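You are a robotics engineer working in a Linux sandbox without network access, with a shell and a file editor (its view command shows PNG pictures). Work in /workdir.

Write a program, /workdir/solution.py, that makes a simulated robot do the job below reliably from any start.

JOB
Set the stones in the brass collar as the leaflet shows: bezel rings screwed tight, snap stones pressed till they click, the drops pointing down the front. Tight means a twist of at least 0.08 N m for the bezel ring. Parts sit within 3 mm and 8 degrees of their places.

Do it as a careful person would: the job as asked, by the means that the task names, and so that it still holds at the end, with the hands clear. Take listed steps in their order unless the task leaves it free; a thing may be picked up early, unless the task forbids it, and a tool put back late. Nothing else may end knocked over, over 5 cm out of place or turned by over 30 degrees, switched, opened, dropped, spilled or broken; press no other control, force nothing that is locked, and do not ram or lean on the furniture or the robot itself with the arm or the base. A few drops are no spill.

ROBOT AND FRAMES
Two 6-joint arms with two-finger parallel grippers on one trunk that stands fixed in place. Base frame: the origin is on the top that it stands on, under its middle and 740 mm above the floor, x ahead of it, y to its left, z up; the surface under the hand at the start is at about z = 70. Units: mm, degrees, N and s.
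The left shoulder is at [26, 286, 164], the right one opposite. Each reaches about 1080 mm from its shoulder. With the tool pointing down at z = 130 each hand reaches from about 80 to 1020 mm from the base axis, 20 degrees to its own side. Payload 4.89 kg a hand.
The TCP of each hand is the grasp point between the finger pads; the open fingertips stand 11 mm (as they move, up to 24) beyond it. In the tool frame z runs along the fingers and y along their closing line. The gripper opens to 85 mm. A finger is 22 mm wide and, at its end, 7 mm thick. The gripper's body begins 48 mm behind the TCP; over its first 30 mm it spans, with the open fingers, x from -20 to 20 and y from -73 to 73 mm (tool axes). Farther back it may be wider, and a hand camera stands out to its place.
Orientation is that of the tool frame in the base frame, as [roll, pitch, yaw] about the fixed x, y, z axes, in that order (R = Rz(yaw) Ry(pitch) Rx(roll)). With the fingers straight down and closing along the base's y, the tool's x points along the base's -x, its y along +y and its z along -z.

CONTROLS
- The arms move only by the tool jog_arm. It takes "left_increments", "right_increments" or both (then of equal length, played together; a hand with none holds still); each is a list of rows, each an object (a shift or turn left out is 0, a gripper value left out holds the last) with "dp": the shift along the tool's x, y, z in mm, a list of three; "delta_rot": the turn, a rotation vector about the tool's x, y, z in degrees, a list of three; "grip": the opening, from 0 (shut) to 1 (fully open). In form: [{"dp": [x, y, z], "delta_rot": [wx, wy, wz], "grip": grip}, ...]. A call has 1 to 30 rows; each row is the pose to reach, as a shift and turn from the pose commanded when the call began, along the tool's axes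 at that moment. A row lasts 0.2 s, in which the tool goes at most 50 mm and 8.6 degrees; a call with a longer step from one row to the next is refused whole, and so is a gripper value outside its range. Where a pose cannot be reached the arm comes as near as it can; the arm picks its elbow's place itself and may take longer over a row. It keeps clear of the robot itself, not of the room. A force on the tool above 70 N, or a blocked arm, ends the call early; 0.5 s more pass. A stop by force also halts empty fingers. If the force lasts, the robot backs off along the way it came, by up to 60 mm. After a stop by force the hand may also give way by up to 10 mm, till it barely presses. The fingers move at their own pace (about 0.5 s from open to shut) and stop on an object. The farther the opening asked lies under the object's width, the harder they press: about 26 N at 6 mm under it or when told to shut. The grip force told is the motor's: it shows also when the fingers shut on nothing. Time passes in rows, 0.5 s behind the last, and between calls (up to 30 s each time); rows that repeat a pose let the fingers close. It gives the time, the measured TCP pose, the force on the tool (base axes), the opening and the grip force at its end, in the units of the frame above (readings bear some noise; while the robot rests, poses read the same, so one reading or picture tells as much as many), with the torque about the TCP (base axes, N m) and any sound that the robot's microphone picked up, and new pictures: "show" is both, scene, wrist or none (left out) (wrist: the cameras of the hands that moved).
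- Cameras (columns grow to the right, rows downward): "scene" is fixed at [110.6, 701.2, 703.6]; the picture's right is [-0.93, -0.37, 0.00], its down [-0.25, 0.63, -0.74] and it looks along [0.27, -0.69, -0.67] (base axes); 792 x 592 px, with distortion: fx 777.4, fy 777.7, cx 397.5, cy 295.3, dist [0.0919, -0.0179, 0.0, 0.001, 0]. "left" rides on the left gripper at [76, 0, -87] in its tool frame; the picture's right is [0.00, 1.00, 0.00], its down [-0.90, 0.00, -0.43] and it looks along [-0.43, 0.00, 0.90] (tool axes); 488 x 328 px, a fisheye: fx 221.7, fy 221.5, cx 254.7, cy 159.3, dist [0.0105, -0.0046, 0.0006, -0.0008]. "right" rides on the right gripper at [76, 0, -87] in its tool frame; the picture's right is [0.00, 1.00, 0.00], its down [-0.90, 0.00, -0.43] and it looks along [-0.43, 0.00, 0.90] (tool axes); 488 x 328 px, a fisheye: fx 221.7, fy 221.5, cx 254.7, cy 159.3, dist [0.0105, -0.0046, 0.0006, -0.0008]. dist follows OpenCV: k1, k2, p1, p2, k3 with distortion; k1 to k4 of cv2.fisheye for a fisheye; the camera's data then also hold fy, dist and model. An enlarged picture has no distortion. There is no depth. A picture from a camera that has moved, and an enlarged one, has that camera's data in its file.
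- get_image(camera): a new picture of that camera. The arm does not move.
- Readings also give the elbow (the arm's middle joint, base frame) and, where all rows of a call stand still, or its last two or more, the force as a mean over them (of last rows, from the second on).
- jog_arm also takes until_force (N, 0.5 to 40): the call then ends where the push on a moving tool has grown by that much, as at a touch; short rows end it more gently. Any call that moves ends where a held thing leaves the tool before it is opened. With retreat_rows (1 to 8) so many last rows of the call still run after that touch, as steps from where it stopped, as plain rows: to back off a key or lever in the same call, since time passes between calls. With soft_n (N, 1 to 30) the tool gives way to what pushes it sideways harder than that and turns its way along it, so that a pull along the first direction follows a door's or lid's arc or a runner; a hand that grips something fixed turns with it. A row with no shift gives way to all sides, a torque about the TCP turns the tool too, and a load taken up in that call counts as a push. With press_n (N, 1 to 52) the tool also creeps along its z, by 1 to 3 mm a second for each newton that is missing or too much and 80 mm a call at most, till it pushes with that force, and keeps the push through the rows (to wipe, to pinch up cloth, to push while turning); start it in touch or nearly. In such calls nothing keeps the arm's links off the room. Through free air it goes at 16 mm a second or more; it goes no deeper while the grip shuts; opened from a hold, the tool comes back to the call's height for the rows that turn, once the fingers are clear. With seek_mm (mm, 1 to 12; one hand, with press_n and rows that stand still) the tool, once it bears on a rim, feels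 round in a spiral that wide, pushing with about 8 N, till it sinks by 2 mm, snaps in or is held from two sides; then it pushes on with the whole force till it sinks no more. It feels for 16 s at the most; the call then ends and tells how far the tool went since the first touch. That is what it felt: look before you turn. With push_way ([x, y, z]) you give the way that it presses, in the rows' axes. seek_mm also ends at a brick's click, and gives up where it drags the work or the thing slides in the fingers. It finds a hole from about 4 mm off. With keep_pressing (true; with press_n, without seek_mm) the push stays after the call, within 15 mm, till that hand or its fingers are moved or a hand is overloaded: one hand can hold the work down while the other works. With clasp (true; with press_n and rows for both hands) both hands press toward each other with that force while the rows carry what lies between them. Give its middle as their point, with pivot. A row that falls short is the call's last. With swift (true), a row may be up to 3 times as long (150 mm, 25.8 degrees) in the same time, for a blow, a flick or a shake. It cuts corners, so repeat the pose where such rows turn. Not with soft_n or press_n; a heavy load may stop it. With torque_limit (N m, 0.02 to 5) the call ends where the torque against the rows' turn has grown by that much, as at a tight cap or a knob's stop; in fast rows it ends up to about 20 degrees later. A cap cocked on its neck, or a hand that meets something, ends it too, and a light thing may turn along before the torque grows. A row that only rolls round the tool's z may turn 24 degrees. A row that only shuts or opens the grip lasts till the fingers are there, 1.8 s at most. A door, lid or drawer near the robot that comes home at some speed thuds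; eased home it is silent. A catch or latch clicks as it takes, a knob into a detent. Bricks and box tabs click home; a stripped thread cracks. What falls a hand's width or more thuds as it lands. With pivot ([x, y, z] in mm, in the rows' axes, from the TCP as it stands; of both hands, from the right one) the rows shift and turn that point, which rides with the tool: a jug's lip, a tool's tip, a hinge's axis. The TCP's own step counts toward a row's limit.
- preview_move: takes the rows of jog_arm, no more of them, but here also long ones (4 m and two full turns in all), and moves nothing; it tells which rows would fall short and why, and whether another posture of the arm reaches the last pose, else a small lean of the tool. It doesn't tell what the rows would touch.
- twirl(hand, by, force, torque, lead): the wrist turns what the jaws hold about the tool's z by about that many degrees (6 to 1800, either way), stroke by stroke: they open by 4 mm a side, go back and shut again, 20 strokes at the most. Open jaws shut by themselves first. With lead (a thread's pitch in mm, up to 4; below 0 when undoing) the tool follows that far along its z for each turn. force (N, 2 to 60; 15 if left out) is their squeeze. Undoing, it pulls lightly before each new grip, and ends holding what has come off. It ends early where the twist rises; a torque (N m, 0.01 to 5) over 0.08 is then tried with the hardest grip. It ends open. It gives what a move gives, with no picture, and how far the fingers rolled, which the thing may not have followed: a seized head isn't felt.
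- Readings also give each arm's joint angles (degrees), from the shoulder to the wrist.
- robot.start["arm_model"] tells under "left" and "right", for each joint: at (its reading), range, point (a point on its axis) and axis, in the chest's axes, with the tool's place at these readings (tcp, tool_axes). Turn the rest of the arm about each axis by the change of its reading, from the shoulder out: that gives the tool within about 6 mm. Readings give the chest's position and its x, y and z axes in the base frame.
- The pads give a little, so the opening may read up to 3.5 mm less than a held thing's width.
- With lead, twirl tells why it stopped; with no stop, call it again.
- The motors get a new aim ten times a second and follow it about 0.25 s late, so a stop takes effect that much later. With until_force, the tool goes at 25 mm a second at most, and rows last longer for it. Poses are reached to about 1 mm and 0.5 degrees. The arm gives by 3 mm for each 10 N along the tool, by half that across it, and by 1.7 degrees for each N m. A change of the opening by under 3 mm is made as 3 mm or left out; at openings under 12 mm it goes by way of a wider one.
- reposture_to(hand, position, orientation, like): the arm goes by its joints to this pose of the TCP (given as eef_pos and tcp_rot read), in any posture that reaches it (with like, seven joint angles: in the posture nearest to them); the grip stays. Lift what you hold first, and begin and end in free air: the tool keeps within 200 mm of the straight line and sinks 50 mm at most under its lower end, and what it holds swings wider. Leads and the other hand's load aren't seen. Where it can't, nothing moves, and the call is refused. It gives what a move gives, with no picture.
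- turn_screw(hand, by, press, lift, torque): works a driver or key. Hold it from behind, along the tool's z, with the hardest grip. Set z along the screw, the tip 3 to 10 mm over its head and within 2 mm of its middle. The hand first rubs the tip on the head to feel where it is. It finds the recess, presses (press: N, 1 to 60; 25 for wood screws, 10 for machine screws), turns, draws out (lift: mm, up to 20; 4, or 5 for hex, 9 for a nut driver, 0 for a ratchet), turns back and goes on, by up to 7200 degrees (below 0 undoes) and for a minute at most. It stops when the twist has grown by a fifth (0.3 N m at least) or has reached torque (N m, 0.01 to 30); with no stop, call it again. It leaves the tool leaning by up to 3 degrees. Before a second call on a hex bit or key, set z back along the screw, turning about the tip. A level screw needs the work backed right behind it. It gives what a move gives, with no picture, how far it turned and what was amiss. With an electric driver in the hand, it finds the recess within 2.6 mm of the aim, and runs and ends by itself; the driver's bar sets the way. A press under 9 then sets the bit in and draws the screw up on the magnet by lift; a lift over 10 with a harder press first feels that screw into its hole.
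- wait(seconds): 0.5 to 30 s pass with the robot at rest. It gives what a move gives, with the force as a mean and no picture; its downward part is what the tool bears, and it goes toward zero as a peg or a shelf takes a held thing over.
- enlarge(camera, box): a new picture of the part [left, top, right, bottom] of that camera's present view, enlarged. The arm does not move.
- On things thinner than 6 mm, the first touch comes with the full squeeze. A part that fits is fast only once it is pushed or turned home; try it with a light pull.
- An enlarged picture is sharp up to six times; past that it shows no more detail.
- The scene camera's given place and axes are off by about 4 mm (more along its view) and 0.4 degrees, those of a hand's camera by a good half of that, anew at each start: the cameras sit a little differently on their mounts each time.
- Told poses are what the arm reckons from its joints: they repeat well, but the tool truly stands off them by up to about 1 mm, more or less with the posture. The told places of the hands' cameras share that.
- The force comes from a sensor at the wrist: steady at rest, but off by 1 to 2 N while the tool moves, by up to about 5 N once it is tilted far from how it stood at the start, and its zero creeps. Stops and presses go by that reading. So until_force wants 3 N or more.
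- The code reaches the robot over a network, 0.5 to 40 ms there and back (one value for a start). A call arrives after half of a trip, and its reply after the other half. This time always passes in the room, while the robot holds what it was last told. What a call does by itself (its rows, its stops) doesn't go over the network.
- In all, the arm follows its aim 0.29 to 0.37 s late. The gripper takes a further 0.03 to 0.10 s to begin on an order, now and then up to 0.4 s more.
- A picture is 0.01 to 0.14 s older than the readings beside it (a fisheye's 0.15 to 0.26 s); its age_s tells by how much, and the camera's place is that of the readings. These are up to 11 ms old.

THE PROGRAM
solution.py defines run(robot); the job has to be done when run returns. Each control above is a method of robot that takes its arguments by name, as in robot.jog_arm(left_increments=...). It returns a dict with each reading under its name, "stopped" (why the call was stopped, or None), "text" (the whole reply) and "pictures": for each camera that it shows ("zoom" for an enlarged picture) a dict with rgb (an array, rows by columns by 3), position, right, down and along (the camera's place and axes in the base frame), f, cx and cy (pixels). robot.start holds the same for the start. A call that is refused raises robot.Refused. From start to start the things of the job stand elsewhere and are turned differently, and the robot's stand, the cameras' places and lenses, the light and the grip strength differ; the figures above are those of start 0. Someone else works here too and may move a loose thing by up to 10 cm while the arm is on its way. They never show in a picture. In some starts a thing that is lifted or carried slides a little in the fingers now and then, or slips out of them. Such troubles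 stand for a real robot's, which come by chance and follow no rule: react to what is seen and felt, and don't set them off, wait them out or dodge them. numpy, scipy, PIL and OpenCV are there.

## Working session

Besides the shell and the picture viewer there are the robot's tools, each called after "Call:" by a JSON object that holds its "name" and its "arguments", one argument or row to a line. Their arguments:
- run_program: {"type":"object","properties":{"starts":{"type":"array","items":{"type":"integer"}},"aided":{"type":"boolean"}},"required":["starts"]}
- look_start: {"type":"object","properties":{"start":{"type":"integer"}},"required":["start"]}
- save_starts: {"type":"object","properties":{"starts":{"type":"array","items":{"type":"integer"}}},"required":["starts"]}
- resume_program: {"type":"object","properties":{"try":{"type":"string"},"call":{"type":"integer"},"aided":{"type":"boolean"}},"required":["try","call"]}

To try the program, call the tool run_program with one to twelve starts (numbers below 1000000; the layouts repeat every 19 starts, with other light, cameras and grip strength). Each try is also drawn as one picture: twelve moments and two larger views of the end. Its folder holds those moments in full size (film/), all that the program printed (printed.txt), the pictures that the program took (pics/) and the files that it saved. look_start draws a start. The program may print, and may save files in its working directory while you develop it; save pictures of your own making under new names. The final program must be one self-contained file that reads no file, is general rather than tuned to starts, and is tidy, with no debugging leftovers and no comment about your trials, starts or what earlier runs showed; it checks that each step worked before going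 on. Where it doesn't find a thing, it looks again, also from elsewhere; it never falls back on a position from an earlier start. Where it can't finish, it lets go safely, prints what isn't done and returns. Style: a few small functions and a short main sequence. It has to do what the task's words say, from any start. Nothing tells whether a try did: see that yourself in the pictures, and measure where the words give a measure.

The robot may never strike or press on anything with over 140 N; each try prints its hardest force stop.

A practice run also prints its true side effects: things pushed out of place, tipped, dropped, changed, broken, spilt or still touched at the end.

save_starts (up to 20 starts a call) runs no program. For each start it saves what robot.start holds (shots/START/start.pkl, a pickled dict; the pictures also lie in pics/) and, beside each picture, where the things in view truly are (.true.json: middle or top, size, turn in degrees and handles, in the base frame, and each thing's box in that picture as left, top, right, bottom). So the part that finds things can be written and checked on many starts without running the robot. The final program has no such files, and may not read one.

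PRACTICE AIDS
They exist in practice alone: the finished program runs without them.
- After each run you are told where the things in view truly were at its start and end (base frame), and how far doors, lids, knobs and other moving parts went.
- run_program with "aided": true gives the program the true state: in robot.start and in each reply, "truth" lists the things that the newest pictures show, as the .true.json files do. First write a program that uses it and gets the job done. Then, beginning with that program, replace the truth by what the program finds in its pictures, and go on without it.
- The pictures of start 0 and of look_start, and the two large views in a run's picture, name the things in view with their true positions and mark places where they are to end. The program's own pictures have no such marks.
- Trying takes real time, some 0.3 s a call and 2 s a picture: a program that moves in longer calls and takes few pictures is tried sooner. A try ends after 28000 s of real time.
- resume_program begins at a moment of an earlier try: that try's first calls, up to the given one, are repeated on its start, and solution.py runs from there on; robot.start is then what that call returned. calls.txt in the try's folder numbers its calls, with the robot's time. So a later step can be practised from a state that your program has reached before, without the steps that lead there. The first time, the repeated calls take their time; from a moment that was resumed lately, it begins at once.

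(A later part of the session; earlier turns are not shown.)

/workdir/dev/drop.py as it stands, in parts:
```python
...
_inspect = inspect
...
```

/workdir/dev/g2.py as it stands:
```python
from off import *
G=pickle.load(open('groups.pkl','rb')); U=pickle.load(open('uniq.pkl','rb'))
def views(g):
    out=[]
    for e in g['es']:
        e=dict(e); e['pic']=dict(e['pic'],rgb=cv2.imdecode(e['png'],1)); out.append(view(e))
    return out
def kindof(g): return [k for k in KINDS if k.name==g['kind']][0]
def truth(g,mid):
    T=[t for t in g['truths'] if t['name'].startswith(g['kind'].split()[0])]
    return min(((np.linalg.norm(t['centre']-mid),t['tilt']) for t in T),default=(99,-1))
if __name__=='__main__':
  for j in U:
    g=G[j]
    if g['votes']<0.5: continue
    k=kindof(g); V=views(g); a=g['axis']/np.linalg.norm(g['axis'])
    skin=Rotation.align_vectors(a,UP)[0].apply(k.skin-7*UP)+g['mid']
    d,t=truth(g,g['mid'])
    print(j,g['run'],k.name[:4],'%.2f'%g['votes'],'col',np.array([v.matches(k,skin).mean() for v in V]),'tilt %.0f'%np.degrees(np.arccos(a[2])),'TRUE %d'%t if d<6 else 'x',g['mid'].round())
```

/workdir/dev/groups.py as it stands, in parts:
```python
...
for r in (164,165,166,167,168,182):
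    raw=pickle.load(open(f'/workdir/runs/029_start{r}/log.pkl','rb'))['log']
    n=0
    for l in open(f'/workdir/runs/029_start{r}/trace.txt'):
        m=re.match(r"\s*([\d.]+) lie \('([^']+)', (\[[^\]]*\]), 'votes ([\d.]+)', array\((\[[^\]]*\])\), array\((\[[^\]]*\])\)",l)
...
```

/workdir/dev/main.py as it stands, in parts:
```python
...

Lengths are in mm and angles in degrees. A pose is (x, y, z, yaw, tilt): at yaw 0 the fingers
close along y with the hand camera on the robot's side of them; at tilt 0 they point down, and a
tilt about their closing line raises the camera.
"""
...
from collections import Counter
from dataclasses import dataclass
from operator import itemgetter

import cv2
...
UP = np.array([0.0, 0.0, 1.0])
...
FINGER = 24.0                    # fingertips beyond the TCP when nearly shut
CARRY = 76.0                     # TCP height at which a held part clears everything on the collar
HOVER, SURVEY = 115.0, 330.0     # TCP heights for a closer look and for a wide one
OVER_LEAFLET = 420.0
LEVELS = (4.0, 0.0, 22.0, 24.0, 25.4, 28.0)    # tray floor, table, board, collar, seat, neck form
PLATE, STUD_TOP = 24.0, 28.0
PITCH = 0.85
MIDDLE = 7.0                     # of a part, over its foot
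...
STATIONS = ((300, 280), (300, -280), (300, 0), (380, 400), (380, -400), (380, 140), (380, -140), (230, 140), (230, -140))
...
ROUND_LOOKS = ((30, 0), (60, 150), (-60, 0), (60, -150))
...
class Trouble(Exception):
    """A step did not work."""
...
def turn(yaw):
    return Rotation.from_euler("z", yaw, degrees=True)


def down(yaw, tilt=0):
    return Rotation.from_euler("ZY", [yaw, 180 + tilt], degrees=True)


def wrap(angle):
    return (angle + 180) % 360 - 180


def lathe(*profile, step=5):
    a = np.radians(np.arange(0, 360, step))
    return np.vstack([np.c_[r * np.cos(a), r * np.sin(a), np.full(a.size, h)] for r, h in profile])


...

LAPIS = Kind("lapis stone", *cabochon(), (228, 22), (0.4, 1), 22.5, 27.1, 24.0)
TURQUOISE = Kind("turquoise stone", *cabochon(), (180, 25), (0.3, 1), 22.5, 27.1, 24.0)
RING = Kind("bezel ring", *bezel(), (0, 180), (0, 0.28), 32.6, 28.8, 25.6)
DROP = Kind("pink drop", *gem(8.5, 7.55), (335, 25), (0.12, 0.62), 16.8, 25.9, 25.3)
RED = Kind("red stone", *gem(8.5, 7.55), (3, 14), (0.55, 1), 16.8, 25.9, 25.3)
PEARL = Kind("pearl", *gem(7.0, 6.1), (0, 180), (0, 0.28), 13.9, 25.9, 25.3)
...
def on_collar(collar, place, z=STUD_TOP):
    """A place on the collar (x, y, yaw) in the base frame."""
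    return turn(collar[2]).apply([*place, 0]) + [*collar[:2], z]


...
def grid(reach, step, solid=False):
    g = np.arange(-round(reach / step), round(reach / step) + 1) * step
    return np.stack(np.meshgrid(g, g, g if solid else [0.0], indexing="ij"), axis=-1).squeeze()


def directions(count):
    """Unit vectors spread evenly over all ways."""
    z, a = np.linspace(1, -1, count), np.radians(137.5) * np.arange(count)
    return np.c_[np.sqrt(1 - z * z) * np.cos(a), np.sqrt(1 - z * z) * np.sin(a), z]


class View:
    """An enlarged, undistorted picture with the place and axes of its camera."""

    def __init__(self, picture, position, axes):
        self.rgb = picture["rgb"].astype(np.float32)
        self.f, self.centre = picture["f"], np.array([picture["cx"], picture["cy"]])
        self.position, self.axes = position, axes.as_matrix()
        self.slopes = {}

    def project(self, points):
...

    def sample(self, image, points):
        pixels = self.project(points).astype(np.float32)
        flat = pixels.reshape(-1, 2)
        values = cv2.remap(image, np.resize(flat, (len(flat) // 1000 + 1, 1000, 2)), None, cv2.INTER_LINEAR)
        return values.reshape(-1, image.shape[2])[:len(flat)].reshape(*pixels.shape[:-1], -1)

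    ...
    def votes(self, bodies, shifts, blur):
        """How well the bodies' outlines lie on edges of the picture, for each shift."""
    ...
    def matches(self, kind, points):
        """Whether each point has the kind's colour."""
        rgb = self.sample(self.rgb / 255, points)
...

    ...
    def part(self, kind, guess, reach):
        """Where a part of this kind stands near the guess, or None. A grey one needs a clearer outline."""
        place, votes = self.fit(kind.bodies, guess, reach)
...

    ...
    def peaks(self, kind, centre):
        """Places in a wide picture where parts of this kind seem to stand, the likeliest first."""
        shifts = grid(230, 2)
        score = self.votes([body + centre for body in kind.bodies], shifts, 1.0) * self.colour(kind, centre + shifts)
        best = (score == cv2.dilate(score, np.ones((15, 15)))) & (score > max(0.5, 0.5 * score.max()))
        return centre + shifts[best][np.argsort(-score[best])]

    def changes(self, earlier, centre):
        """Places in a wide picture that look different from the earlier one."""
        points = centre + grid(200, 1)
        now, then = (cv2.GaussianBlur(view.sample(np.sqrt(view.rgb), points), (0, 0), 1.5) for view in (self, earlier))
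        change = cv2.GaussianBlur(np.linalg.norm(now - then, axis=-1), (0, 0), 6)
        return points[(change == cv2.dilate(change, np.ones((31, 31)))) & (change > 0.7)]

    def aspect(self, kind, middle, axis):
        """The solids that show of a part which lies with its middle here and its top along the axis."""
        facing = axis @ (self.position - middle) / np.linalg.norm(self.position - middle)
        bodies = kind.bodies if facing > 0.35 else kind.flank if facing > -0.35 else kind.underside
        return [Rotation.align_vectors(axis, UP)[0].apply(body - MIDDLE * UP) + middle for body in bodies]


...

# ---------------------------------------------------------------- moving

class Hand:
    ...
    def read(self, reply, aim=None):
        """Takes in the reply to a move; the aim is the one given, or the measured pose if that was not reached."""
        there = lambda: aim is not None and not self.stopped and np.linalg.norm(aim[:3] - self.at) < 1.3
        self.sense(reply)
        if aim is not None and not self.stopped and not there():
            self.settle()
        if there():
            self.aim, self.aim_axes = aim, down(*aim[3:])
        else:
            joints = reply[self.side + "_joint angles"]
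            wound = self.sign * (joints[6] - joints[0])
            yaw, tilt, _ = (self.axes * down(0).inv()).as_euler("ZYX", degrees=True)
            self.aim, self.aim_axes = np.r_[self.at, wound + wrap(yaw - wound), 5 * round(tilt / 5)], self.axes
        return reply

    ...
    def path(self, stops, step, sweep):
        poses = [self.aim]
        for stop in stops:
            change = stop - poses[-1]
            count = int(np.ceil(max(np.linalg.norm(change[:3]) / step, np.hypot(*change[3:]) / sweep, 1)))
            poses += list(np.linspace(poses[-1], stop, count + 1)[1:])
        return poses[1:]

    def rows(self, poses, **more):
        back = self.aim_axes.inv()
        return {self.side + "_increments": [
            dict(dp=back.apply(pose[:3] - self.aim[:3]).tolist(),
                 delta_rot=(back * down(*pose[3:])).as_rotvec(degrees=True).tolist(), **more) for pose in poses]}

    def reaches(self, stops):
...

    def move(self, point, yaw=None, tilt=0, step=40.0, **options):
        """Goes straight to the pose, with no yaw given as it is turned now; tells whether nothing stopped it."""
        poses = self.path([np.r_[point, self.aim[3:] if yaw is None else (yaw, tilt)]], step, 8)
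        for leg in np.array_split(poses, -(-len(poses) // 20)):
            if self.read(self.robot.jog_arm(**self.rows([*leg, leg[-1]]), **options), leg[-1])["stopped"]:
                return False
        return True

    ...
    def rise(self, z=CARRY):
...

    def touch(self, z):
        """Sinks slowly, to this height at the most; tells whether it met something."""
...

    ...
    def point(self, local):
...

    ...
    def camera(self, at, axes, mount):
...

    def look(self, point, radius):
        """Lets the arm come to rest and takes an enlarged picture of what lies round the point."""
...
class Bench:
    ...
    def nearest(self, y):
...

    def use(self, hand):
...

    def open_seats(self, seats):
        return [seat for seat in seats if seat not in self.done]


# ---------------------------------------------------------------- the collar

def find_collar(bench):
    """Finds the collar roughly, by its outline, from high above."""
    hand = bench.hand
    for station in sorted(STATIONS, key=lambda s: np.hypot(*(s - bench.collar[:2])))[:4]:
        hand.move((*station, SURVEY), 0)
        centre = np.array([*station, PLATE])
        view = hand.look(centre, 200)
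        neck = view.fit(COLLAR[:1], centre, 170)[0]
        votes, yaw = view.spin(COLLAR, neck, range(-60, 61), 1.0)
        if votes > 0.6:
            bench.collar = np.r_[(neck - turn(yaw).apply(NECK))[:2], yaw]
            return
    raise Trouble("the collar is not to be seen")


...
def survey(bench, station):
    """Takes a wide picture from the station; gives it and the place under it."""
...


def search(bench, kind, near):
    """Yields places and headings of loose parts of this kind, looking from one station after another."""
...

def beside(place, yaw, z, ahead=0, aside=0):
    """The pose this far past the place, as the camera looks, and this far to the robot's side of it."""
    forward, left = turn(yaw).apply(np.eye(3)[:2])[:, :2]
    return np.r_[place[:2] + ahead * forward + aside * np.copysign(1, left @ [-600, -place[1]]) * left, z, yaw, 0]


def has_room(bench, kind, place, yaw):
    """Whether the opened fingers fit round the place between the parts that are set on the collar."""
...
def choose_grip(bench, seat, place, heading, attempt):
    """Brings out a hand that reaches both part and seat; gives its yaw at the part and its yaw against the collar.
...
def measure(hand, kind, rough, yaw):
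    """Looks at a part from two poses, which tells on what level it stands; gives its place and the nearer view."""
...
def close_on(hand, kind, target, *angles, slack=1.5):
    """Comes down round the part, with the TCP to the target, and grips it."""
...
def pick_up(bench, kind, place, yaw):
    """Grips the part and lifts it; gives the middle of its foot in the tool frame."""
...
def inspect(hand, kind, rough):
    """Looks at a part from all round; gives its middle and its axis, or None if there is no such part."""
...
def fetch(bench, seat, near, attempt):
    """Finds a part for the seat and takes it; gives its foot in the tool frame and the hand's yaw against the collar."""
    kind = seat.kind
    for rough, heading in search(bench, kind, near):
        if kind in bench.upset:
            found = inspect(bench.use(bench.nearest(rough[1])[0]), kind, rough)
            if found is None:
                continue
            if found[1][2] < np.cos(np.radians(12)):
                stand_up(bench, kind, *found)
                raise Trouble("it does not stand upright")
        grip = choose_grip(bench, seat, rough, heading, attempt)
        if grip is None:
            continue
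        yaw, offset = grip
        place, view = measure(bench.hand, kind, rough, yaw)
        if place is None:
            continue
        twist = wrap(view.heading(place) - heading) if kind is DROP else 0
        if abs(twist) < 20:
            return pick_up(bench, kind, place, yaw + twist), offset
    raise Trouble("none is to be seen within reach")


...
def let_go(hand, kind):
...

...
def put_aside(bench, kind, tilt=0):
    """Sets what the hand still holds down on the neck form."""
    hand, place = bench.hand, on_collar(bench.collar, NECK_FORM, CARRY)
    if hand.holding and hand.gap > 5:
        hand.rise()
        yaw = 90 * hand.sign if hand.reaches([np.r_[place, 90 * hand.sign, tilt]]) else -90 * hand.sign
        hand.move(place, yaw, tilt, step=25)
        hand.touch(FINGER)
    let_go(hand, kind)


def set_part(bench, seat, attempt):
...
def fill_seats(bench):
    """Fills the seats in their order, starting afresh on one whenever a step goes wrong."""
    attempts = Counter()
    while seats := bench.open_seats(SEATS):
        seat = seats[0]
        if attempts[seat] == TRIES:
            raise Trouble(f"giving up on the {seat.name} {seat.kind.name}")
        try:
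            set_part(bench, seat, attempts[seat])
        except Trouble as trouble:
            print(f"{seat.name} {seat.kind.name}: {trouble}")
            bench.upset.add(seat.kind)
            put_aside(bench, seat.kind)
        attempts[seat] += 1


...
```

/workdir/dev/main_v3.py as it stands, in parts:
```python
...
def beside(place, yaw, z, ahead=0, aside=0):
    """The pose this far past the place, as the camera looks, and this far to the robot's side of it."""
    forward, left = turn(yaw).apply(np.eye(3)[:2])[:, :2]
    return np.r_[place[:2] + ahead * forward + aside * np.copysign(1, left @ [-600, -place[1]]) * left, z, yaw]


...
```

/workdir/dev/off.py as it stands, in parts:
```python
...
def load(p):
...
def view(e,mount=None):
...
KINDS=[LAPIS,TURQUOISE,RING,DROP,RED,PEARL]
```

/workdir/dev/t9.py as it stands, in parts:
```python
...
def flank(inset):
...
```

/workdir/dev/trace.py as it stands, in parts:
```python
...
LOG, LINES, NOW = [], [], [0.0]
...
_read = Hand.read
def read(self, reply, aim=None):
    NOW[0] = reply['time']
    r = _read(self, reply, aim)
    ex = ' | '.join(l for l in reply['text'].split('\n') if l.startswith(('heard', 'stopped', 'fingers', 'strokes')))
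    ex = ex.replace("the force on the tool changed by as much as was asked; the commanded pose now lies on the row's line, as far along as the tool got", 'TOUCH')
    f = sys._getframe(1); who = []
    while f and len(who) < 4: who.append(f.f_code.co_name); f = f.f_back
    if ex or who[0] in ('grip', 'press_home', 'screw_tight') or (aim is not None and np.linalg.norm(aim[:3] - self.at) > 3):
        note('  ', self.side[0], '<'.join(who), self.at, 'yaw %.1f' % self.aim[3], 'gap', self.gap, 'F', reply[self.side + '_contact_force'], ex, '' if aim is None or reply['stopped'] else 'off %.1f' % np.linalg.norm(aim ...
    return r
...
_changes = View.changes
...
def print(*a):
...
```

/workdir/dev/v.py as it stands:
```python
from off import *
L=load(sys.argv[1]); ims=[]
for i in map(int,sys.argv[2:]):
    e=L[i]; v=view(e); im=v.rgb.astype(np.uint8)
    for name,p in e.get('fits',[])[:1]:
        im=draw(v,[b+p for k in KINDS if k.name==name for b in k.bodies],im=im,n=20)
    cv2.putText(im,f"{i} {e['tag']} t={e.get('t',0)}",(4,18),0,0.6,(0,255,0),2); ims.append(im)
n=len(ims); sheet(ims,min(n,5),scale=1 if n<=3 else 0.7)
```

```bash
cd /workdir/dev; python - <<'E'
import re
s=open('main.py').read()
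a=s.index('    def changes(self'); b=s.index('# ---------------------------------------------------------------- moving')
new='''    def changes(self, kind, earlier, centre):
        """Places in a wide picture that have taken on the kind's colour since the earlier one, the clearest first."""
        points = centre + grid(200, 1)
        now, then = (view.sample(np.sqrt(view.rgb), points) for view in (self, earlier))
        change = np.linalg.norm(now - then, axis=-1) * self.matches(kind, points) * then.all(-1)
        change = cv2.GaussianBlur(cv2.medianBlur(change, 5), (0, 0), 6)
        return summits(change, points, 0.3)

    def aspect(self, kind, middle, axis):
        """The solids that show of a part which lies with its middle here and its top along the axis."""
        facing = axis @ (self.position - middle) / np.linalg.norm(self.position - middle)
        bodies = kind.bodies if facing > 0.35 else kind.flank if facing > -0.35 else kind.underside
        return [leaning(body, middle, axis) for body in bodies]


def lie(kind, views, guess, taken):
    """The score, middle and axis with which a part that may lie any way up, but in no taken place, fits all views."""
    def best(middle, axis, reach, step):
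        shifts, axis = grid(reach, step, solid=True).reshape(-1, 3), axis / np.linalg.norm(axis)
        skin = leaning(kind.skin, middle, axis) + shifts[:, None]
        colour = np.mean([view.matches(kind, skin) for view in views], axis=(0, 2))
        score = gmean([view.votes(view.aspect(kind, middle, axis), shifts, 0.6 * step) for view in views])
        score *= np.minimum(0.2 + 2.5 * colour, 1) * clear_of(taken, middle + shifts)
        score *= leaning(kind.flank[0], middle, axis)[:, 2].min() + shifts[:, 2] > -2 - step
        return score.max(), middle + shifts[score.argmax()], axis

    def refined(fit):
        fit = best(*fit[1:], 1, 0.5)
        for spread in np.geomspace(0.3, 0.03, 7):
            fit = max(fit, *(best(fit[1], fit[2] + spread * way, 1, 0.5) for way in directions(6)), key=itemgetter(0))
        return fit

    fits = [best(*best(guess, axis, 18, 3)[1:], 3, 1) for axis in directions(50)]
    fits += [best(max(fits, key=itemgetter(0))[1], axis, 5, 1) for axis in directions(70)]
    return max(map(refined, sorted(fits, key=itemgetter(0))[-8:]), key=itemgetter(0))


'''
s=s[:a]+new+s[b:]
s=s.replace('''class View:
    """An enlarged''','''def summits(score, points, least):
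    """The points of a grid at which the score has a peak, the highest first."""
    span = round(30 / (points[1, 0, 0] - points[0, 0, 0])) | 1
    best = (score == cv2.dilate(score, np.ones((span, span)))) & (score > least)
    return points[best][np.argsort(-score[best])]


def leaning(points, middle, axis):
    """The points of a part that lies with its middle here and its top along the axis."""
    return Rotation.align_vectors(axis, UP)[0].apply(points - MIDDLE * UP) + middle


def clear_of(taken, places):
    return np.all([np.linalg.norm((places - other)[..., :2], axis=-1) > 10 for other in taken], axis=0)


class View:
    """An enlarged''')
s=s.replace('''        best = (score == cv2.dilate(score, np.ones((15, 15)))) & (score > max(0.5, 0.5 * score.max()))
        return centre + shifts[best][np.argsort(-score[best])]
''','''        return summits(score, centre + shifts, max(0.5, 0.5 * score.max()))
''')
s=s.replace('''        """The solids that show of a part which lies with its middle here and its top along the axis."""''','''        """The solids that show of a leaning part."""''')
open('main.py','w').write(s)
E
cat > c2.py <<'E'
from off import *
import re
G=pickle.load(open('groups.pkl','rb'))
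for r in (164,165,166,167,168,182):
    raw=pickle.load(open(f'/workdir/runs/029_start{r}/log.pkl','rb'))['log']
    def V(i):
        e=dict(raw[i]); e['pic']=dict(e['pic'],rgb=cv2.imdecode(e['png'],1)); return view(e),e
    kind=None; first=False; cx=None
    for l in open(f'/workdir/runs/029_start{r}/trace.txt'):
        if 'find_collar' in l and cx is None: cx=float(re.search(r'\[\s*([\d.]+)',l)[1])
        m=re.search(r'peaks #\d+ ([a-z ]+) \[',l)
        if m: kind=[k for k in KINDS if k.name==m[1]][0]
        m=re.search(r'DROPPED at \[\s*([-\d.]+)\s+([-\d.]+)',l)
        if m: first=2; at=np.array([float(m[1]),float(m[2])])
        m=re.search(r'changes #(\d+) #(\d+)',l)
        if m and first:
            first-=1
            (v,e),(w,_)=V(int(m[1])),V(int(m[2])); c=e['P']; pts=c+grid(200,1)
            now,then=(x.sample(np.sqrt(x.rgb),pts) for x in (v,w))
            ch=cv2.GaussianBlur(cv2.medianBlur(np.linalg.norm(now-then,axis=-1)*v.matches(kind,pts)*then.all(-1),5),(0,0),6)
            P=v.changes(kind,w,c)
            print(r,m[1],kind.name[:4],'drop',at.round(),'st',c[1],' '.join('(%d,%d)%.1f'%(p[0],p[1],ch[int(p[0]-c[0]+200),int(p[1]-c[1]+200)]) for p in P if p[0]<cx+150))
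E
python c2.py
```

```text
164 35 lapi drop [288. 290.] st 280.0 (293,288)5.2
164 42 lapi drop [288. 290.] st 0.0 (363,24)4.5
164 65 turq drop [260. 118.] st 0.0 (254,147)4.4 (254,200)0.3
164 72 turq drop [260. 118.] st 280.0 (255,144)5.4 (254,195)0.5
165 35 lapi drop [251. -60.] st 0.0 (129,-78)5.2
165 50 lapi drop [251. -60.] st 0.0 (129,-78)5.4
165 66 turq drop [266. -23.] st 0.0 (262,20)4.5 (275,114)0.4
165 77 turq drop [266. -23.] st 280.0 (276,109)0.7
165 104 turq drop [273.  65.] st 0.0 (269,-47)6.7 (250,51)4.1
165 113 turq drop [273.  65.] st 0.0 (270,-47)7.0 (250,51)4.2
165 147 beze drop [281.  19.] st 0.0 (273,114)6.9 (243,154)6.9 (270,66)5.8 (268,44)5.0 (334,200)1.8 (377,170)0.9 (426,-56)0.6 (352,-5)0.6 (402,-16)0.6 (399,15)0.5 (427,-200)0.5 (381,-200)0.5 (303,13)0.5 (210,-6)0.5 (428,-112)0.5 (232,-192)0.4 (204,-52)0.4 (205,-157)0.4
165 154 beze drop [281.  19.] st 0.0 (273,114)6.8 (243,154)6.8 (362,-118)4.0 (334,200)1.6 (426,-56)0.5 (398,-1)0.5 (352,-4)0.5 (418,-200)0.4 (423,-160)0.4 (244,16)0.4 (213,-17)0.4 (223,9)0.4 (385,-200)0.4 (428,-93)0.4 (206,-52)0.3 (232,-189)0.3
165 187 beze drop [357. 151.] st 280.0 (260,228)7.2 (370,164)6.6 (339,214)6.3 (274,114)6.3 (306,261)6.1 (245,155)6.0 (303,166)0.9 (193,198)0.8 (216,217)0.8 (111,394)0.6
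165 194 beze drop [357. 151.] st 280.0 (260,227)8.1 (274,115)7.2 (245,155)6.8 (339,215)6.8 (379,156)6.5 (306,261)6.5 (290,80)5.9 (318,152)4.1 (211,200)3.2
165 527 beze drop [ 292. -139.] st 0.0 (273,114)6.7 (244,154)6.6 (372,180)6.3 (385,155)5.1 (269,-35)3.5 (251,-118)3.3 (249,-95)3.3 (318,156)3.1 (203,200)1.4 (422,-122)0.5 (426,-57)0.4 (388,-35)0.3 (415,11)0.3 (391,19)0.3 (426,-189)0.3
165 564 beze drop [ 292. -139.] st 0.0 (273,114)7.0 (243,154)6.7 (372,180)6.3 (387,156)5.3 (377,-92)4.5 (269,-35)3.6 (250,-118)3.4 (250,-95)3.4 (318,156)3.3 (203,200)1.7 (424,-123)0.7 (426,-56)0.6 (397,-39)0.6 (420,-167)0.6 (426,-200)0.5 (418,5)0.5 (351,-3)0.5 (256,14)0.5 (393,16)0.5 (306,11)0.5 (380,-200)0.5 (236,-200)0.5 (219,-15)0.5 (206,-49)0.4 (206,-160)0.4
166 35 lapi drop [280. 253.] st 280.0 (281,257)7.9
166 42 lapi drop [280. 253.] st 0.0 (361,-28)5.5
166 65 turq drop [253.  78.] st 0.0 (262,51)4.3
166 80 turq drop [253.  78.] st 280.0 
166 94 turq drop [242.  15.] st 0.0 (270,7)6.6 (263,146)4.6
166 101 turq drop [242.  15.] st 0.0 (270,7)6.5 (368,-79)4.6
166 124 beze drop [337. 273.] st 280.0 (286,292)6.3 (315,245)3.6 (331,301)0.8 (100,382)0.5 (318,164)0.4 (242,184)0.4 (232,227)0.3
166 137 beze drop [337. 273.] st 280.0 (285,291)6.6 (315,245)3.6 (332,301)0.9 (103,383)0.4 (317,165)0.4 (202,202)0.4 (245,183)0.3
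166 165 beze drop [277.  41.] st 0.0 (286,59)4.7 (243,-43)3.2 (312,193)0.4
166 172 beze drop [277.  41.] st 0.0 (371,-84)4.0 (250,-40)3.2 (397,-151)0.6 (368,-155)0.6 (343,70)0.6 (217,-173)0.6 (409,37)0.5 (222,-138)0.5 (228,30)0.5 (215,69)0.5 (238,56)0.5 (209,16)0.5 (419,64)0.5 (424,-99)0.5 (265,-168)0.5 (427,-51)0.5 (201,-16)0.4 (200,-77)0.4 (309,194)0.3 (318,175)0.3
166 216 beze drop [280.  -2.] st 0.0 (267,23)3.7 (250,-40)3.1 (279,-1)2.9 (397,-148)0.5 (365,69)0.5 (214,-174)0.5 (422,62)0.5 (208,-133)0.5 (363,-151)0.4 (425,-97)0.4 (266,-169)0.4 (201,-17)0.4 (429,-41)0.3 (321,-162)0.3
166 269 beze drop [280.  -2.] st -280.0 (186,-304)0.7 (409,-140)0.5 (256,-273)0.5 (421,-115)0.5 (290,-297)0.5 (268,-324)0.5 (218,-393)0.4 (321,-328)0.4 (246,-410)0.4 (206,-256)0.4 (225,-282)0.4 (100,-380)0.4 (293,-355)0.4 (204,-80)0.4 (309,-156)0.3 (258,-147)0.3 (235,-131)0.3
167 35 lapi drop [230.  28.] st 0.0 (239,54)0.4
167 42 lapi drop [230.  28.] st 0.0 (367,-137)4.8
167 65 turq drop [192. 123.] st 0.0 (173,142)7.1 (187,112)3.3
167 74 turq drop [192. 123.] st 0.0 (172,143)6.8 (186,113)3.3
167 109 turq drop [ 342. -121.] st 0.0 (268,-46)7.9 (354,-131)3.6
167 116 turq drop [ 342. -121.] st 0.0 (269,-46)8.1 (368,-87)5.5
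167 139 beze drop [248.  51.] st 0.0 (171,170)5.6 (194,124)5.6 (252,51)2.8 (207,187)1.1 (239,200)1.1 (297,164)1.1 (237,127)1.1 (231,-200)0.8 (414,-178)0.8 (207,-45)0.8 (423,-200)0.8 (208,-191)0.8 (294,12)0.8 (226,-21)0.8 (326,10)0.8 (385,-20)0.8 (211,12)0.8 (363,5)0.8 (428,-106)0.7
167 146 beze drop [248.  51.] st 0.0 (171,169)5.4 (194,124)5.4 (365,-144)3.3 (208,188)1.5 (237,197)1.5 (298,189)1.4 (237,126)1.3 (413,-178)1.1 (207,-191)1.1 (245,3)1.1 (205,-48)1.1 (229,-193)1.1 (388,-19)1.0 (272,9)1.0 (208,12)1.0 (296,12)1.0 (364,8)1.0 (324,9)1.0 (428,-112)0.8 (352,-75)0.3
167 186 beze drop [270.  35.] st 0.0 (171,169)5.7 (194,124)5.6 (281,76)2.3 (251,-95)2.2 (246,-117)2.2 (208,185)1.1 (246,127)1.0 (257,174)1.0 (312,163)1.0 (212,10)0.8 (423,-200)0.8 (209,-31)0.8 (226,-200)0.7 (378,-200)0.7 (392,-21)0.7 (332,15)0.7 (308,11)0.7 (366,11)0.7 (395,9)0.7 (426,-62)0.7 (429,-109)0.6
167 198 beze drop [270.  35.] st 280.0 (199,238)8.8 (195,124)7.7 (172,169)7.7 (247,263)6.4 (273,213)6.4 (281,162)0.9 (125,218)0.7 (100,384)0.5
167 242 beze drop [289.  96.] st 0.0 (172,169)5.9 (194,124)5.8 (298,173)4.6 (269,-35)2.8 (245,-116)2.3 (247,-96)2.2 (304,109)2.0 (209,184)0.9 (238,126)0.7 (387,-23)0.7 (369,-20)0.7 (336,9)0.6 (425,-200)0.6 (364,14)0.6 (235,-14)0.6 (416,-9)0.6 (424,-167)0.6 (209,9)0.6 (220,-200)0.6 (425,-63)0.6 (428,-106)0.5
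167 249 beze drop [289.  96.] st 0.0 (172,169)5.8 (194,124)5.7 (298,173)4.5 (368,-136)4.5 (270,-34)2.8 (246,-117)2.3 (250,-95)2.2 (209,184)1.0 (236,126)0.9 (422,-200)0.8 (386,-19)0.7 (402,12)0.7 (238,-12)0.7 (361,7)0.7 (208,11)0.7 (220,-186)0.7 (208,-42)0.7 (381,-191)0.7 (429,-115)0.6
168 35 lapi drop [167. 202.] st 280.0 (168,199)5.3
168 41 lapi drop [167. 202.] st 0.0 (373,-15)6.6
168 78 turq drop [134. 150.] st 280.0 (126,145)4.3
168 84 turq drop [134. 150.] st 0.0 (368,-32)5.1 (129,119)0.7
182 35 lapi drop [166. -28.] st 0.0 (161,-48)8.5
182 42 lapi drop [166. -28.] st 0.0 (258,-109)6.8
182 58 turq drop [167.  11.] st 0.0 (180,-20)6.5 (152,135)0.5
182 69 turq drop [167.  11.] st 280.0 (150,130)0.8
182 105 turq drop [164. -98.] st 0.0 (164,-46)6.9 (148,-83)6.7
182 130 turq drop [164. -98.] st 0.0 (164,-46)6.8 (148,-84)6.6
```

```bash
cd /workdir/dev; python v.py 029_start167 35 36 37
```

```text
(no output)
```

View /workdir/pics/a.png

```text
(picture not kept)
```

```bash
cd /workdir/dev; grep -n "def changes\|def lie\|def summits\|def clear_of\|def inspect\|def stand_up\|def fetch\|def search" main.py; python - <<'E'
from off import *
raw=pickle.load(open('/workdir/runs/029_start167/log.pkl','rb'))['log']
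for i in (35,36):
    e=dict(raw[i]); e['pic']=dict(e['pic'],rgb=cv2.imdecode(e['png'],1)); v=view(e)
    rgb=v.sample(v.rgb/255,lathe((0.1,15),(5,15),(8,15),step=90)+[237,50,0]); print(cv2.cvtColor(rgb[:,None],cv2.COLOR_RGB2HSV)[:,0,:2].T)
E
```

```text
147:def summits(score, points, least):
159:def clear_of(taken, places):
253:    def changes(self, kind, earlier, centre):
268:def lie(kind, views, guess, taken):
543:def search(bench, kind, near):
633:def inspect(hand, kind, rough):
646:def stand_up(bench, kind, middle, axis):
665:def fetch(bench, seat, near, attempt):
[[233.3  233.3  233.52 233.52 231.71 232.99 233.9  233.32 234.23 235.72 232.66 235.03]
 [  0.39   0.4    0.39   0.39   0.4    0.4    0.34   0.36   0.37   0.36   0.35   0.33]]
[[233.08 232.62 233.57 233.83 232.21 232.73 234.34 233.61 231.56 232.32 234.18 234.62]
 [  0.37   0.37   0.36   0.36   0.49   0.43   0.31   0.34   0.58   0.48   0.33   0.3 ]]
```

```bash
cd /workdir/dev; sed -i 's/(228, 22), (0.4, 1)/(228, 22), (0.25, 1)/; s/(180, 25), (0.3, 1)/(180, 25), (0.22, 1)/; s/return summits(change, points, 0.3)/return summits(change, points, 1.2)/' main.py
cat > e28.py <<'E'
from off import *
import time,glob
def cases(runs):
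    for run in runs:
        L = load(run); grp = []
        for i, e in enumerate(L + [dict(tag='')]):
            if e['tag'] == 'fallen': grp.append((i, e))
            elif grp:
                yield run, grp; grp = []
J=eval(sys.argv[1])
for run,grp in cases(sys.argv[2:]):
    es=[e for i,e in grp if J is None or e['j'] in J]; e=es[0]; kind=[k for k in KINDS if k.name==e['kind']][0]
    if kind not in (DROP,RED,PEARL): continue
    t=time.time(); s,c,a=lie(kind,[view(e) for e in es],np.r_[e['rough'][:2]+[3,-3],24],[])
    tl=np.degrees(np.arccos(a[2]))
    print(run[-3:],grp[0][0],f"{kind.name:10s} n={len(es)} true {e['truth']['tilt']:3d} est {tl:3.0f} s {s:.2f} dc",c-e['truth']['centre'],'%.0fs'%(time.time()-t),'BAD' if abs(tl-e['truth']['tilt'])>15 else '',flush=True)
E
cat > e29.py <<'E'
from g2 import *
import time
for j in U:
    g=G[j]
    has=any(t['name'].startswith(g['kind'].split()[0]) for t in g['truths'])
    if g['votes']<0.42 and not has: continue
    k=kindof(g); t=time.time(); s,c,a=lie(k,views(g),g['rough']+20*UP,[]); d,tt=truth(g,c); tl=np.degrees(np.arccos(a[2]))
    print(j,g['run'],k.name[:4],'old %.2f new %.2f'%(g['votes'],s),'tilt %.0f'%tl,'TRUE %d'%tt if d<6 else 'x' if d>90 else 'MISSED %d'%d,c.round(),'%.0fs'%(time.time()-t),'BAD' if d<6 and abs(tl-tt)>12 else '',flush=True)
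E
grep -n "'j'\|j=" ../runs/028_start140/solution.py | tail -5; grep -n "LOOKS\|for j" ../runs/028_start140/solution.py | tail; export OMP_NUM_THREADS=1; (python e29.py > /tmp/e29.txt 2>&1 &) ; ls -d ../runs/028*
```

```text
831:                    LOG[-1].update(tag='fallen', kind=kind.name, rough=rough, j=j, truth=t)
31:SIDE_LOOKS = ((25, 70), (25, -70), (-30, 80), (-30, -80))
511:    sides = (beside(rough, yaw, HOVER, *shift) for shift in SIDE_LOOKS)
827:                for j, pose in enumerate([beside(rough, yaw, HOVER, *SIDE_LOOKS[0]), beside(rough, yaw, HOVER, *SIDE_LOOKS[1]), beside(rough, yaw, CARRY), beside(rough, hand.wound(-150 * hand.sign), HOVER)]):
../runs/028_start140
../runs/028_start144
../runs/028_start159
../runs/028_start163
```

```bash
cd /workdir/dev; export OMP_NUM_THREADS=1; timeout 560 python e28.py "(0,1,3)" 028_start140 028_start144 028_start159 028_start163
```

```text
140 80 red stone  n=3 true   0 est   5 s 1.13 dc [0.5 0.  0. ] 14s 
140 88 pearl      n=3 true 111 est  49 s 0.63 dc [-0.5  0.   3. ] 12s BAD
140 96 pink drop  n=2 true  90 est   2 s 1.00 dc [ 11.5 -19.    0. ] 9s BAD
140 103 red stone  n=3 true  90 est  89 s 0.74 dc [ 0.  -1.  -0.5] 13s 
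140 111 pearl      n=3 true 112 est 100 s 0.60 dc [-0.5 -0.5  2. ] 13s 
159 73 red stone  n=3 true 171 est 165 s 0.21 dc [ 0.   1.5 -2. ] 12s 
159 81 pearl      n=3 true  90 est  30 s 0.80 dc [0.5 1.  2. ] 12s BAD
159 89 pink drop  n=3 true   0 est   6 s 0.84 dc [-2.5  3.   1.5] 12s 
159 97 red stone  n=3 true  75 est  79 s 0.93 dc [0.  0.5 0.5] 12s 
159 105 pearl      n=3 true  90 est  34 s 0.81 dc [0.5 0.  2.5] 13s BAD
159 113 pink drop  n=3 true   0 est   4 s 1.14 dc [ 0.5 -3.5  1. ] 13s 
163 81 red stone  n=3 true   0 est   2 s 1.39 dc [-0.5 -0.5  1. ] 13s 
163 89 pearl      n=3 true 136 est  49 s 0.75 dc [ 0.5 -3.5  4. ] 12s BAD
163 97 pink drop  n=1 true 162 est  94 s 0.26 dc [16.  -3.5 19. ] 5s BAD
163 102 red stone  n=2 true   0 est   4 s 1.67 dc [-0.5  0.   1. ] 8s 
163 109 pearl      n=3 true   0 est   4 s 1.19 dc [0.  0.  1.5] 12s 
163 117 pink drop  n=2 true  90 est  85 s 0.56 dc [ 3.  -0.5  0.5] 8s 
```

```bash
cd /workdir; grep -h -i -E "left the|slipped|leaves" runs/02[0-5]*/trace.txt | cut -c1-250 | head -8; grep -h PRINT runs/02[1-5]*/trace.txt | sed 's/^ *[0-9.]* //' | cut -c1-110 | sort | uniq -c | sort -rn | head -24; cat /tmp/e29.txt | wc -l
```

```text
 114.8    l move<go<pick_up<w [403.7 248.1  76.2] yaw 0.0 gap 0.0 F [0.3, 0.4, 0.0] stopped in row 4 (left hand): the held thing left the tool; the commanded pose is now the measured one 
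 114.8 PRINT middle lapis stone: stopped in row 4 (left hand): the held thing left the tool; the commanded pose is now the measured one
 254.5    l move<go<pick_up<w [339.  280.5  63.3] yaw 0.0 gap 0.0 F [-0.3, 0.2, -0.4] stopped in row 3 (left hand): the held thing left the tool; the commanded pose is now the measured one 
 254.5 PRINT middle bezel ring: stopped in row 3 (left hand): the held thing left the tool; the commanded pose is now the measured one
 215.1    l move<go<lower_onto<set_part [ 301.3 -105.9   76.3] yaw 0.0 gap 0.0 F [-0.3, 0.6, -0.1] stopped in row 13 (left hand): the held thing left the tool; the commanded pose is now the measured one 
 215.1 PRINT right turquoise stone: stopped in row 13 (left hand): the held thing left the tool; the commanded pose is now the measured one
      7 PRINT right turquoise stone: none is to be seen within reach
      6 PRINT right pink drop: stopped in row 8 (right hand): the force on the tool changed by as much as was asked; t
      5 PRINT middle bezel ring: its stone is no longer in the cup
      5 PRINT Not done: right red stone
      5 PRINT Not done: right pink drop
      5 PRINT Not done: right pearl
      5 PRINT Not done: left red stone
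      5 PRINT Not done: left pearl
      4 PRINT Not done: right bezel ring
      4 PRINT Not done: middle bezel ring
      4 PRINT Not done: left pink drop
      4 PRINT Not done: left bezel ring
      3 PRINT Not done: right turquoise stone
      3 PRINT Not done: middle lapis stone
      2 PRINT right pink drop: it does not lie on its seat
      2 PRINT right bezel ring: the fingers did not close on it
      2 PRINT right bezel ring: it does not get tight
      2 PRINT middle lapis stone: none is to be seen within reach
      2 PRINT left pearl: the hand did not get where it was sent
      2 PRINT Stopped: the collar is not to be seen
      2 PRINT Not done: left turquoise stone
      1 PRINT stud 51.8(F1.4 g0.0) plate 48.0(F1.5 g0.0)
      1 PRINT right turquoise stone: the fingers did not close on it
      1 PRINT right turquoise stone: stopped in row 13 (left hand): the held thing left the tool; the commanded pose i
21
```

```bash
cd /workdir/dev; python - <<'E'
s=open('main.py').read()
def rep(a,b):
    global s
    assert s.count(a)==1,(s.count(a),a)
    s=s.replace(a,b)
rep('''Lengths are in mm and angles in degrees. A pose is (x, y, z, yaw, tilt): at yaw 0 the fingers
close along y with the hand camera on the robot's side of them; at tilt 0 they point down, and a
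tilt about their closing line raises the camera.''','''Lengths are in mm and angles in degrees. A pose is (x, y, z, yaw, tilt, roll), with the angles that
are left out 0. At yaw 0 the fingers close along y with the hand camera on the robot's side of them;
at tilt 0 they point down, and a tilt about their closing line raises the camera.''')
rep('from dataclasses import dataclass\n','from dataclasses import dataclass\nfrom itertools import product\n')
rep('''def down(yaw, tilt=0):
    return Rotation.from_euler("ZY", [yaw, 180 + tilt], degrees=True)''','''def down(yaw, tilt=0, roll=0):
    return Rotation.from_euler("ZYX", [yaw, 180 + tilt, -roll], degrees=True)''')
rep('''        if there():
            self.aim, self.aim_axes = aim, down(*aim[3:])
        else:
            joints = reply[self.side + "_joint angles"]
            wound = self.sign * (joints[6] - joints[0])
            yaw, tilt, _ = (self.axes * down(0).inv()).as_euler("ZYX", degrees=True)
            self.aim, self.aim_axes = np.r_[self.at, wound + wrap(yaw - wound), 5 * round(tilt / 5)], self.axes
        return reply''','''        if not there():
            joints = reply[self.side + "_joint angles"]
            wound = self.sign * (joints[6] - joints[0])
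            yaw, tilt, roll = (self.axes * down(0).inv()).as_euler("ZYX", degrees=True)
            aim = np.r_[self.at, wound + wrap(yaw - wound), tilt, roll]
        self.aim = aim
        return reply''')
rep('''        for stop in stops:
            change = stop - poses[-1]
            count = int(np.ceil(max(np.linalg.norm(change[:3]) / step, np.hypot(*change[3:]) / sweep, 1)))''','''        for stop in (np.pad(stop, (0, 6 - len(stop))) for stop in stops):
            change = stop - poses[-1]
            count = int(np.ceil(max(np.linalg.norm(change[:3]) / step, np.abs(change[3:]).sum() / sweep, 1)))''')
rep('back = self.aim_axes.inv()','back = down(*self.aim[3:]).inv()')
rep('''        poses = self.path([np.r_[point, self.aim[3:] if yaw is None else (yaw, tilt)]], step, 8)
''','''        if yaw is None:
            yaw, tilt = self.aim[3], 5 * round(self.aim[4] / 5)
        poses = self.path([np.r_[point, yaw, tilt]], step, 8)
''')
rep(''' * left, z, yaw, 0]''',''' * left, z, yaw]''')
rep('''    def open_seats(self, seats):
        return [seat for seat in seats if seat not in self.done]
''','''    def open_seats(self, seats):
        return [seat for seat in seats if seat not in self.done]

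    def taken(self, kind):
        return [on_collar(self.collar, seat.place) for seat in self.done if seat.kind is kind]
''')
a=s.index('def search('); b=s.index('def beside(')
s=s[:a]+'''def search(bench, kind, near):
    """Yields places and headings of loose parts of this kind, looking from one station after another."""
    taken = [on_collar(bench.collar, seat.place) for seat in bench.done]
    distance = lambda place: np.hypot(*np.subtract(place[:2], near[:2]))
    for station in sorted(STATIONS[:3], key=distance) + sorted(STATIONS[3:], key=distance):
        view, centre = survey(bench, station)
        places = [place for place in view.peaks(kind, centre)[:4] if clear_of(taken, view.raised(place, PLATE))]
        if kind in bench.upset and station in bench.sights:
            new = view.changes(kind, bench.sights[station], centre)
            places += [place for place in new if place[0] < bench.collar[0] + DEPTH and clear_of(places, place)][:8]
        for place in sorted(places, key=distance):
            yield place, view.heading(view.fit(kind.bodies, place, 3)[0]) if kind is DROP else 0


'''+s[b:]
rep('''    def sample(self, image, points):''','''    def raised(self, point, z):
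        """The point at this height on the same line of sight."""
        return point + (self.position - point) * (z - point[2]) / (self.position[2] - point[2])

    def sample(self, image, points):''')
rep('OVER_LEAFLET = 420.0\n','OVER_LEAFLET = 420.0\nDEPTH = 140.0                    # how far behind the collar the hand can look round and keep clear of the leaflet\n')
a=s.index('def inspect('); b=s.index('    raise Trouble("none is to be seen within reach")')
s=s[:a]+'''def inspect(bench, kind, rough):
    """Looks at a part from all round; gives its middle and its axis, or None if there is no such part."""
    hand, views = bench.use(bench.nearest(rough[1])[0]), []
    for shift in ROUND_LOOKS:
        pose = beside(rough, 0, HOVER, *shift)
        if hand.reaches([pose]) and hand.move(pose[:3], 0):
            views.append(hand.look(rough + 14 * UP, 48))
    if len(views) < 2:
        return None
    score, middle, axis = lie(kind, views, rough + 20 * UP, bench.taken(kind))
    return (middle, axis) if score > 0.5 else None


def stand_up(bench, kind, middle, axis):
    """Moves a part that lies badly to the neck form, turning it toward upright on the way."""
    fall, heading = np.degrees([np.arccos(axis[2]), np.arctan2(-axis[1], -axis[0])])
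    tilt, heading = (-30, 0) if fall > 150 else (0, heading)
    for offset, shift in product((0, 20, -20, 180, 50, -50, 90, -90), (0, 7, -7)):
        for hand in bench.nearest(middle[1]):
            yaw = hand.wound(heading + offset)
            tips = middle + turn(yaw).apply([shift, 0, 0])
            target = tips - down(yaw, tilt).apply([0, 0, FINGER + (0.5 if tilt else -4.5)])
            poses = [np.r_[target[:2], z, yaw, tilt] for z in (CARRY, target[2])]
            if has_room(bench, kind, tips, yaw) and bench.use(hand).reaches(poses):
                try:
                    close_on(hand, kind, target, yaw, tilt, slack=kind.width - 11)
                except Trouble:
                    hand.rise()
                    break
                bench.blocked, hand.holding = 0, True
                return put_aside(bench, kind, 60 if fall > 35 else 0)


def fetch(bench, seat, near, attempt):
    """Finds a part for the seat and takes it; gives its foot in the tool frame and the hand's yaw against the collar."""
    kind = seat.kind
    for rough, heading in search(bench, kind, near):
        if kind in bench.upset:
            found = inspect(bench, kind, rough)
            if found is None:
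                continue
            middle, axis = found
            if axis[2] < np.cos(np.radians(12)) or bench.blocked > 3:
                stand_up(bench, kind, middle, axis)
                raise Trouble("it does not stand upright and free")
            rough = np.r_[middle[:2], rough[2]]
        grip = choose_grip(bench, seat, rough, heading, attempt)
        if grip is None:
            continue
        yaw, offset = grip
        place, view = measure(bench.hand, kind, rough, yaw)
        if place is None:
            continue
        twist = wrap(view.heading(place) - heading) if kind is DROP else 0
        if abs(twist) < 20:
            return pick_up(bench, kind, place, yaw + twist), offset
'''+s[b:]
rep('''        yaw = 90 * hand.sign if hand.reaches([np.r_[place, 90 * hand.sign, tilt]]) else -90 * hand.sign
        hand.move(place, yaw, tilt, step=25)
''','''        ways = ((yaw * hand.sign, tilt) for yaw in (90, -90))
        hand.move(place, *next((way for way in ways if hand.reaches([np.r_[place, way]])), (0, 0)), step=25)
''')
rep('''            bench.upset.add(seat.kind)
''','''            if attempts[seat] > 1 or bench.hand.holding and bench.hand.gap < 5:
                bench.upset.add(seat.kind)
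''')
open('main.py','w').write(s)
E
cat /tmp/e29.txt
```

```text
0 164 lapi old 1.06 new 1.06 tilt 172 TRUE 174 [290. 290.  12.] 11s 
1 164 lapi old 0.95 new 0.95 tilt 92 TRUE 90 [354.  22.  39.] 10s 
2 164 lapi old 1.05 new 1.05 tilt 0 TRUE 0 [355. -14.  35.] 10s 
3 164 turq old 0.83 new 0.83 tilt 129 TRUE 128 [254. 144.  11.] 10s 
16 165 lapi old 0.43 new 0.09 tilt 60 x [234. -50.  18.] 10s 
18 165 lapi old 0.85 new 0.17 tilt 178 x [268. -44.  19.] 10s 
19 165 lapi old 1.01 new 1.01 tilt 4 TRUE 0 [130. -77.   7.] 10s 
20 165 turq old 0.88 new 0.88 tilt 4 TRUE 0 [260.  20.  30.] 10s 
21 165 turq old 0.45 new 0.09 tilt 101 x [310. 286.  12.] 7s 
22 165 turq old 0.72 new 0.14 tilt 156 x [303. 262.   8.] 9s 
25 165 turq old 0.97 new 0.97 tilt 3 TRUE 0 [274. 113.  11.] 9s 
26 165 turq old 0.77 new 0.77 tilt 2 TRUE 0 [250.  50.   7.] 9s 
30 165 beze old 1.27 new 1.27 tilt 17 TRUE 18 [270.  54.  11.] 14s 
31 165 beze old 0.93 new 0.93 tilt 2 TRUE 0 [356. -98.  34.] 14s 
35 165 beze old 0.93 new 0.93 tilt 1 TRUE 0 [368. 174.  10.] 14s 
36 165 beze old 0.88 new 0.88 tilt 168 TRUE 166 [358. 144.  15.] 14s 
37 165 beze old 0.75 new 0.75 tilt 178 TRUE 180 [370. 166.  10.] 14s 
38 165 beze old 0.42 new 0.35 tilt 78 x [365. -48.  30.] 14s 
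39 165 beze old 0.59 new 0.59 tilt 91 TRUE 90 [ 348. -121.   44.] 13s 
40 165 beze old 1.13 new 1.13 tilt 2 TRUE 0 [358. -86.  34.] 15s 
45 165 beze old 0.42 new 0.38 tilt 106 x [320. 137.  15.] 13s 
48 165 beze old 0.43 new 0.34 tilt 124 x [386. 166.  14.] 14s 
56 165 beze old 0.42 new 0.37 tilt 105 x [387. 197.  16.] 15s 
```

```bash
cd /workdir/dev; python - <<'E'
s=open('main.py').read()
def rep(a,b):
    global s
    assert s.count(a)==1,(s.count(a),a)
    s=s.replace(a,b)
rep('''            if attempts[seat] > 1 or bench.hand.holding and bench.hand.gap < 5:
''','''            if attempts[seat] > 1:
''')
rep('''        hand.touch(FINGER)
    let_go(hand, kind)''','''        hand.touch(FINGER)
    if hand.holding and hand.gap < 5:
        bench.upset.add(kind)
    let_go(hand, kind)''')
rep('''    """Sets what the hand still holds down on the neck form."""''','''    """Sets what the hand still holds down on the neck form, or notes that it has lost it."""''')
open('main.py','w').write(s)
s=open('trace.py').read()
rep('''def changes(self, earlier, centre):
    r = _changes(self, earlier, centre);''','''def changes(self, kind, earlier, centre):
    r = _changes(self, kind, earlier, centre);''')
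rep('''    r = _read(self, reply, aim)
''','''    if NOW[0] > 4000: raise TimeoutError('too long')
    r = _read(self, reply, aim)
''')
open('trace.py','w').write(s)
s=open('drop.py').read()
rep('''def inspect(hand, kind, rough):
    n = len(LOG); r = _inspect(hand, kind, rough)
    T = hand.robot''','''def inspect(bench, kind, rough):
    n = len(LOG); r = _inspect(bench, kind, rough)
    T = bench.hand.robot''')
open('drop.py','w').write(s)
E
python -m pyflakes main.py 2>/dev/null; python - <<'E'
import sys; sys.path.insert(0,'/workdir/dev')
from main import *
R=down(30,20,10); print((R*down(0).inv()).as_euler("ZYX",degrees=True), (down(-170,60,-3)*down(0).inv()).as_euler("ZYX",degrees=True))
print(clear_of([],np.zeros(3)), clear_of([np.zeros(3)],np.zeros((4,3))+[[0],[5],[8],[20]]))
E
cd ..; cat dev/main.py dev/trace.py > solution.py; cat /tmp/e29.txt | tail -n +24
```

```text
[30. 20. 10.] [-170.   60.   -3.]
True [False False  True  True]
59 165 beze old 0.57 new 0.45 tilt 80 x [191. 186.  20.] 10s 
66 165 beze old 0.42 new 0.38 tilt 107 x [320. 140.  16.] 14s 
```

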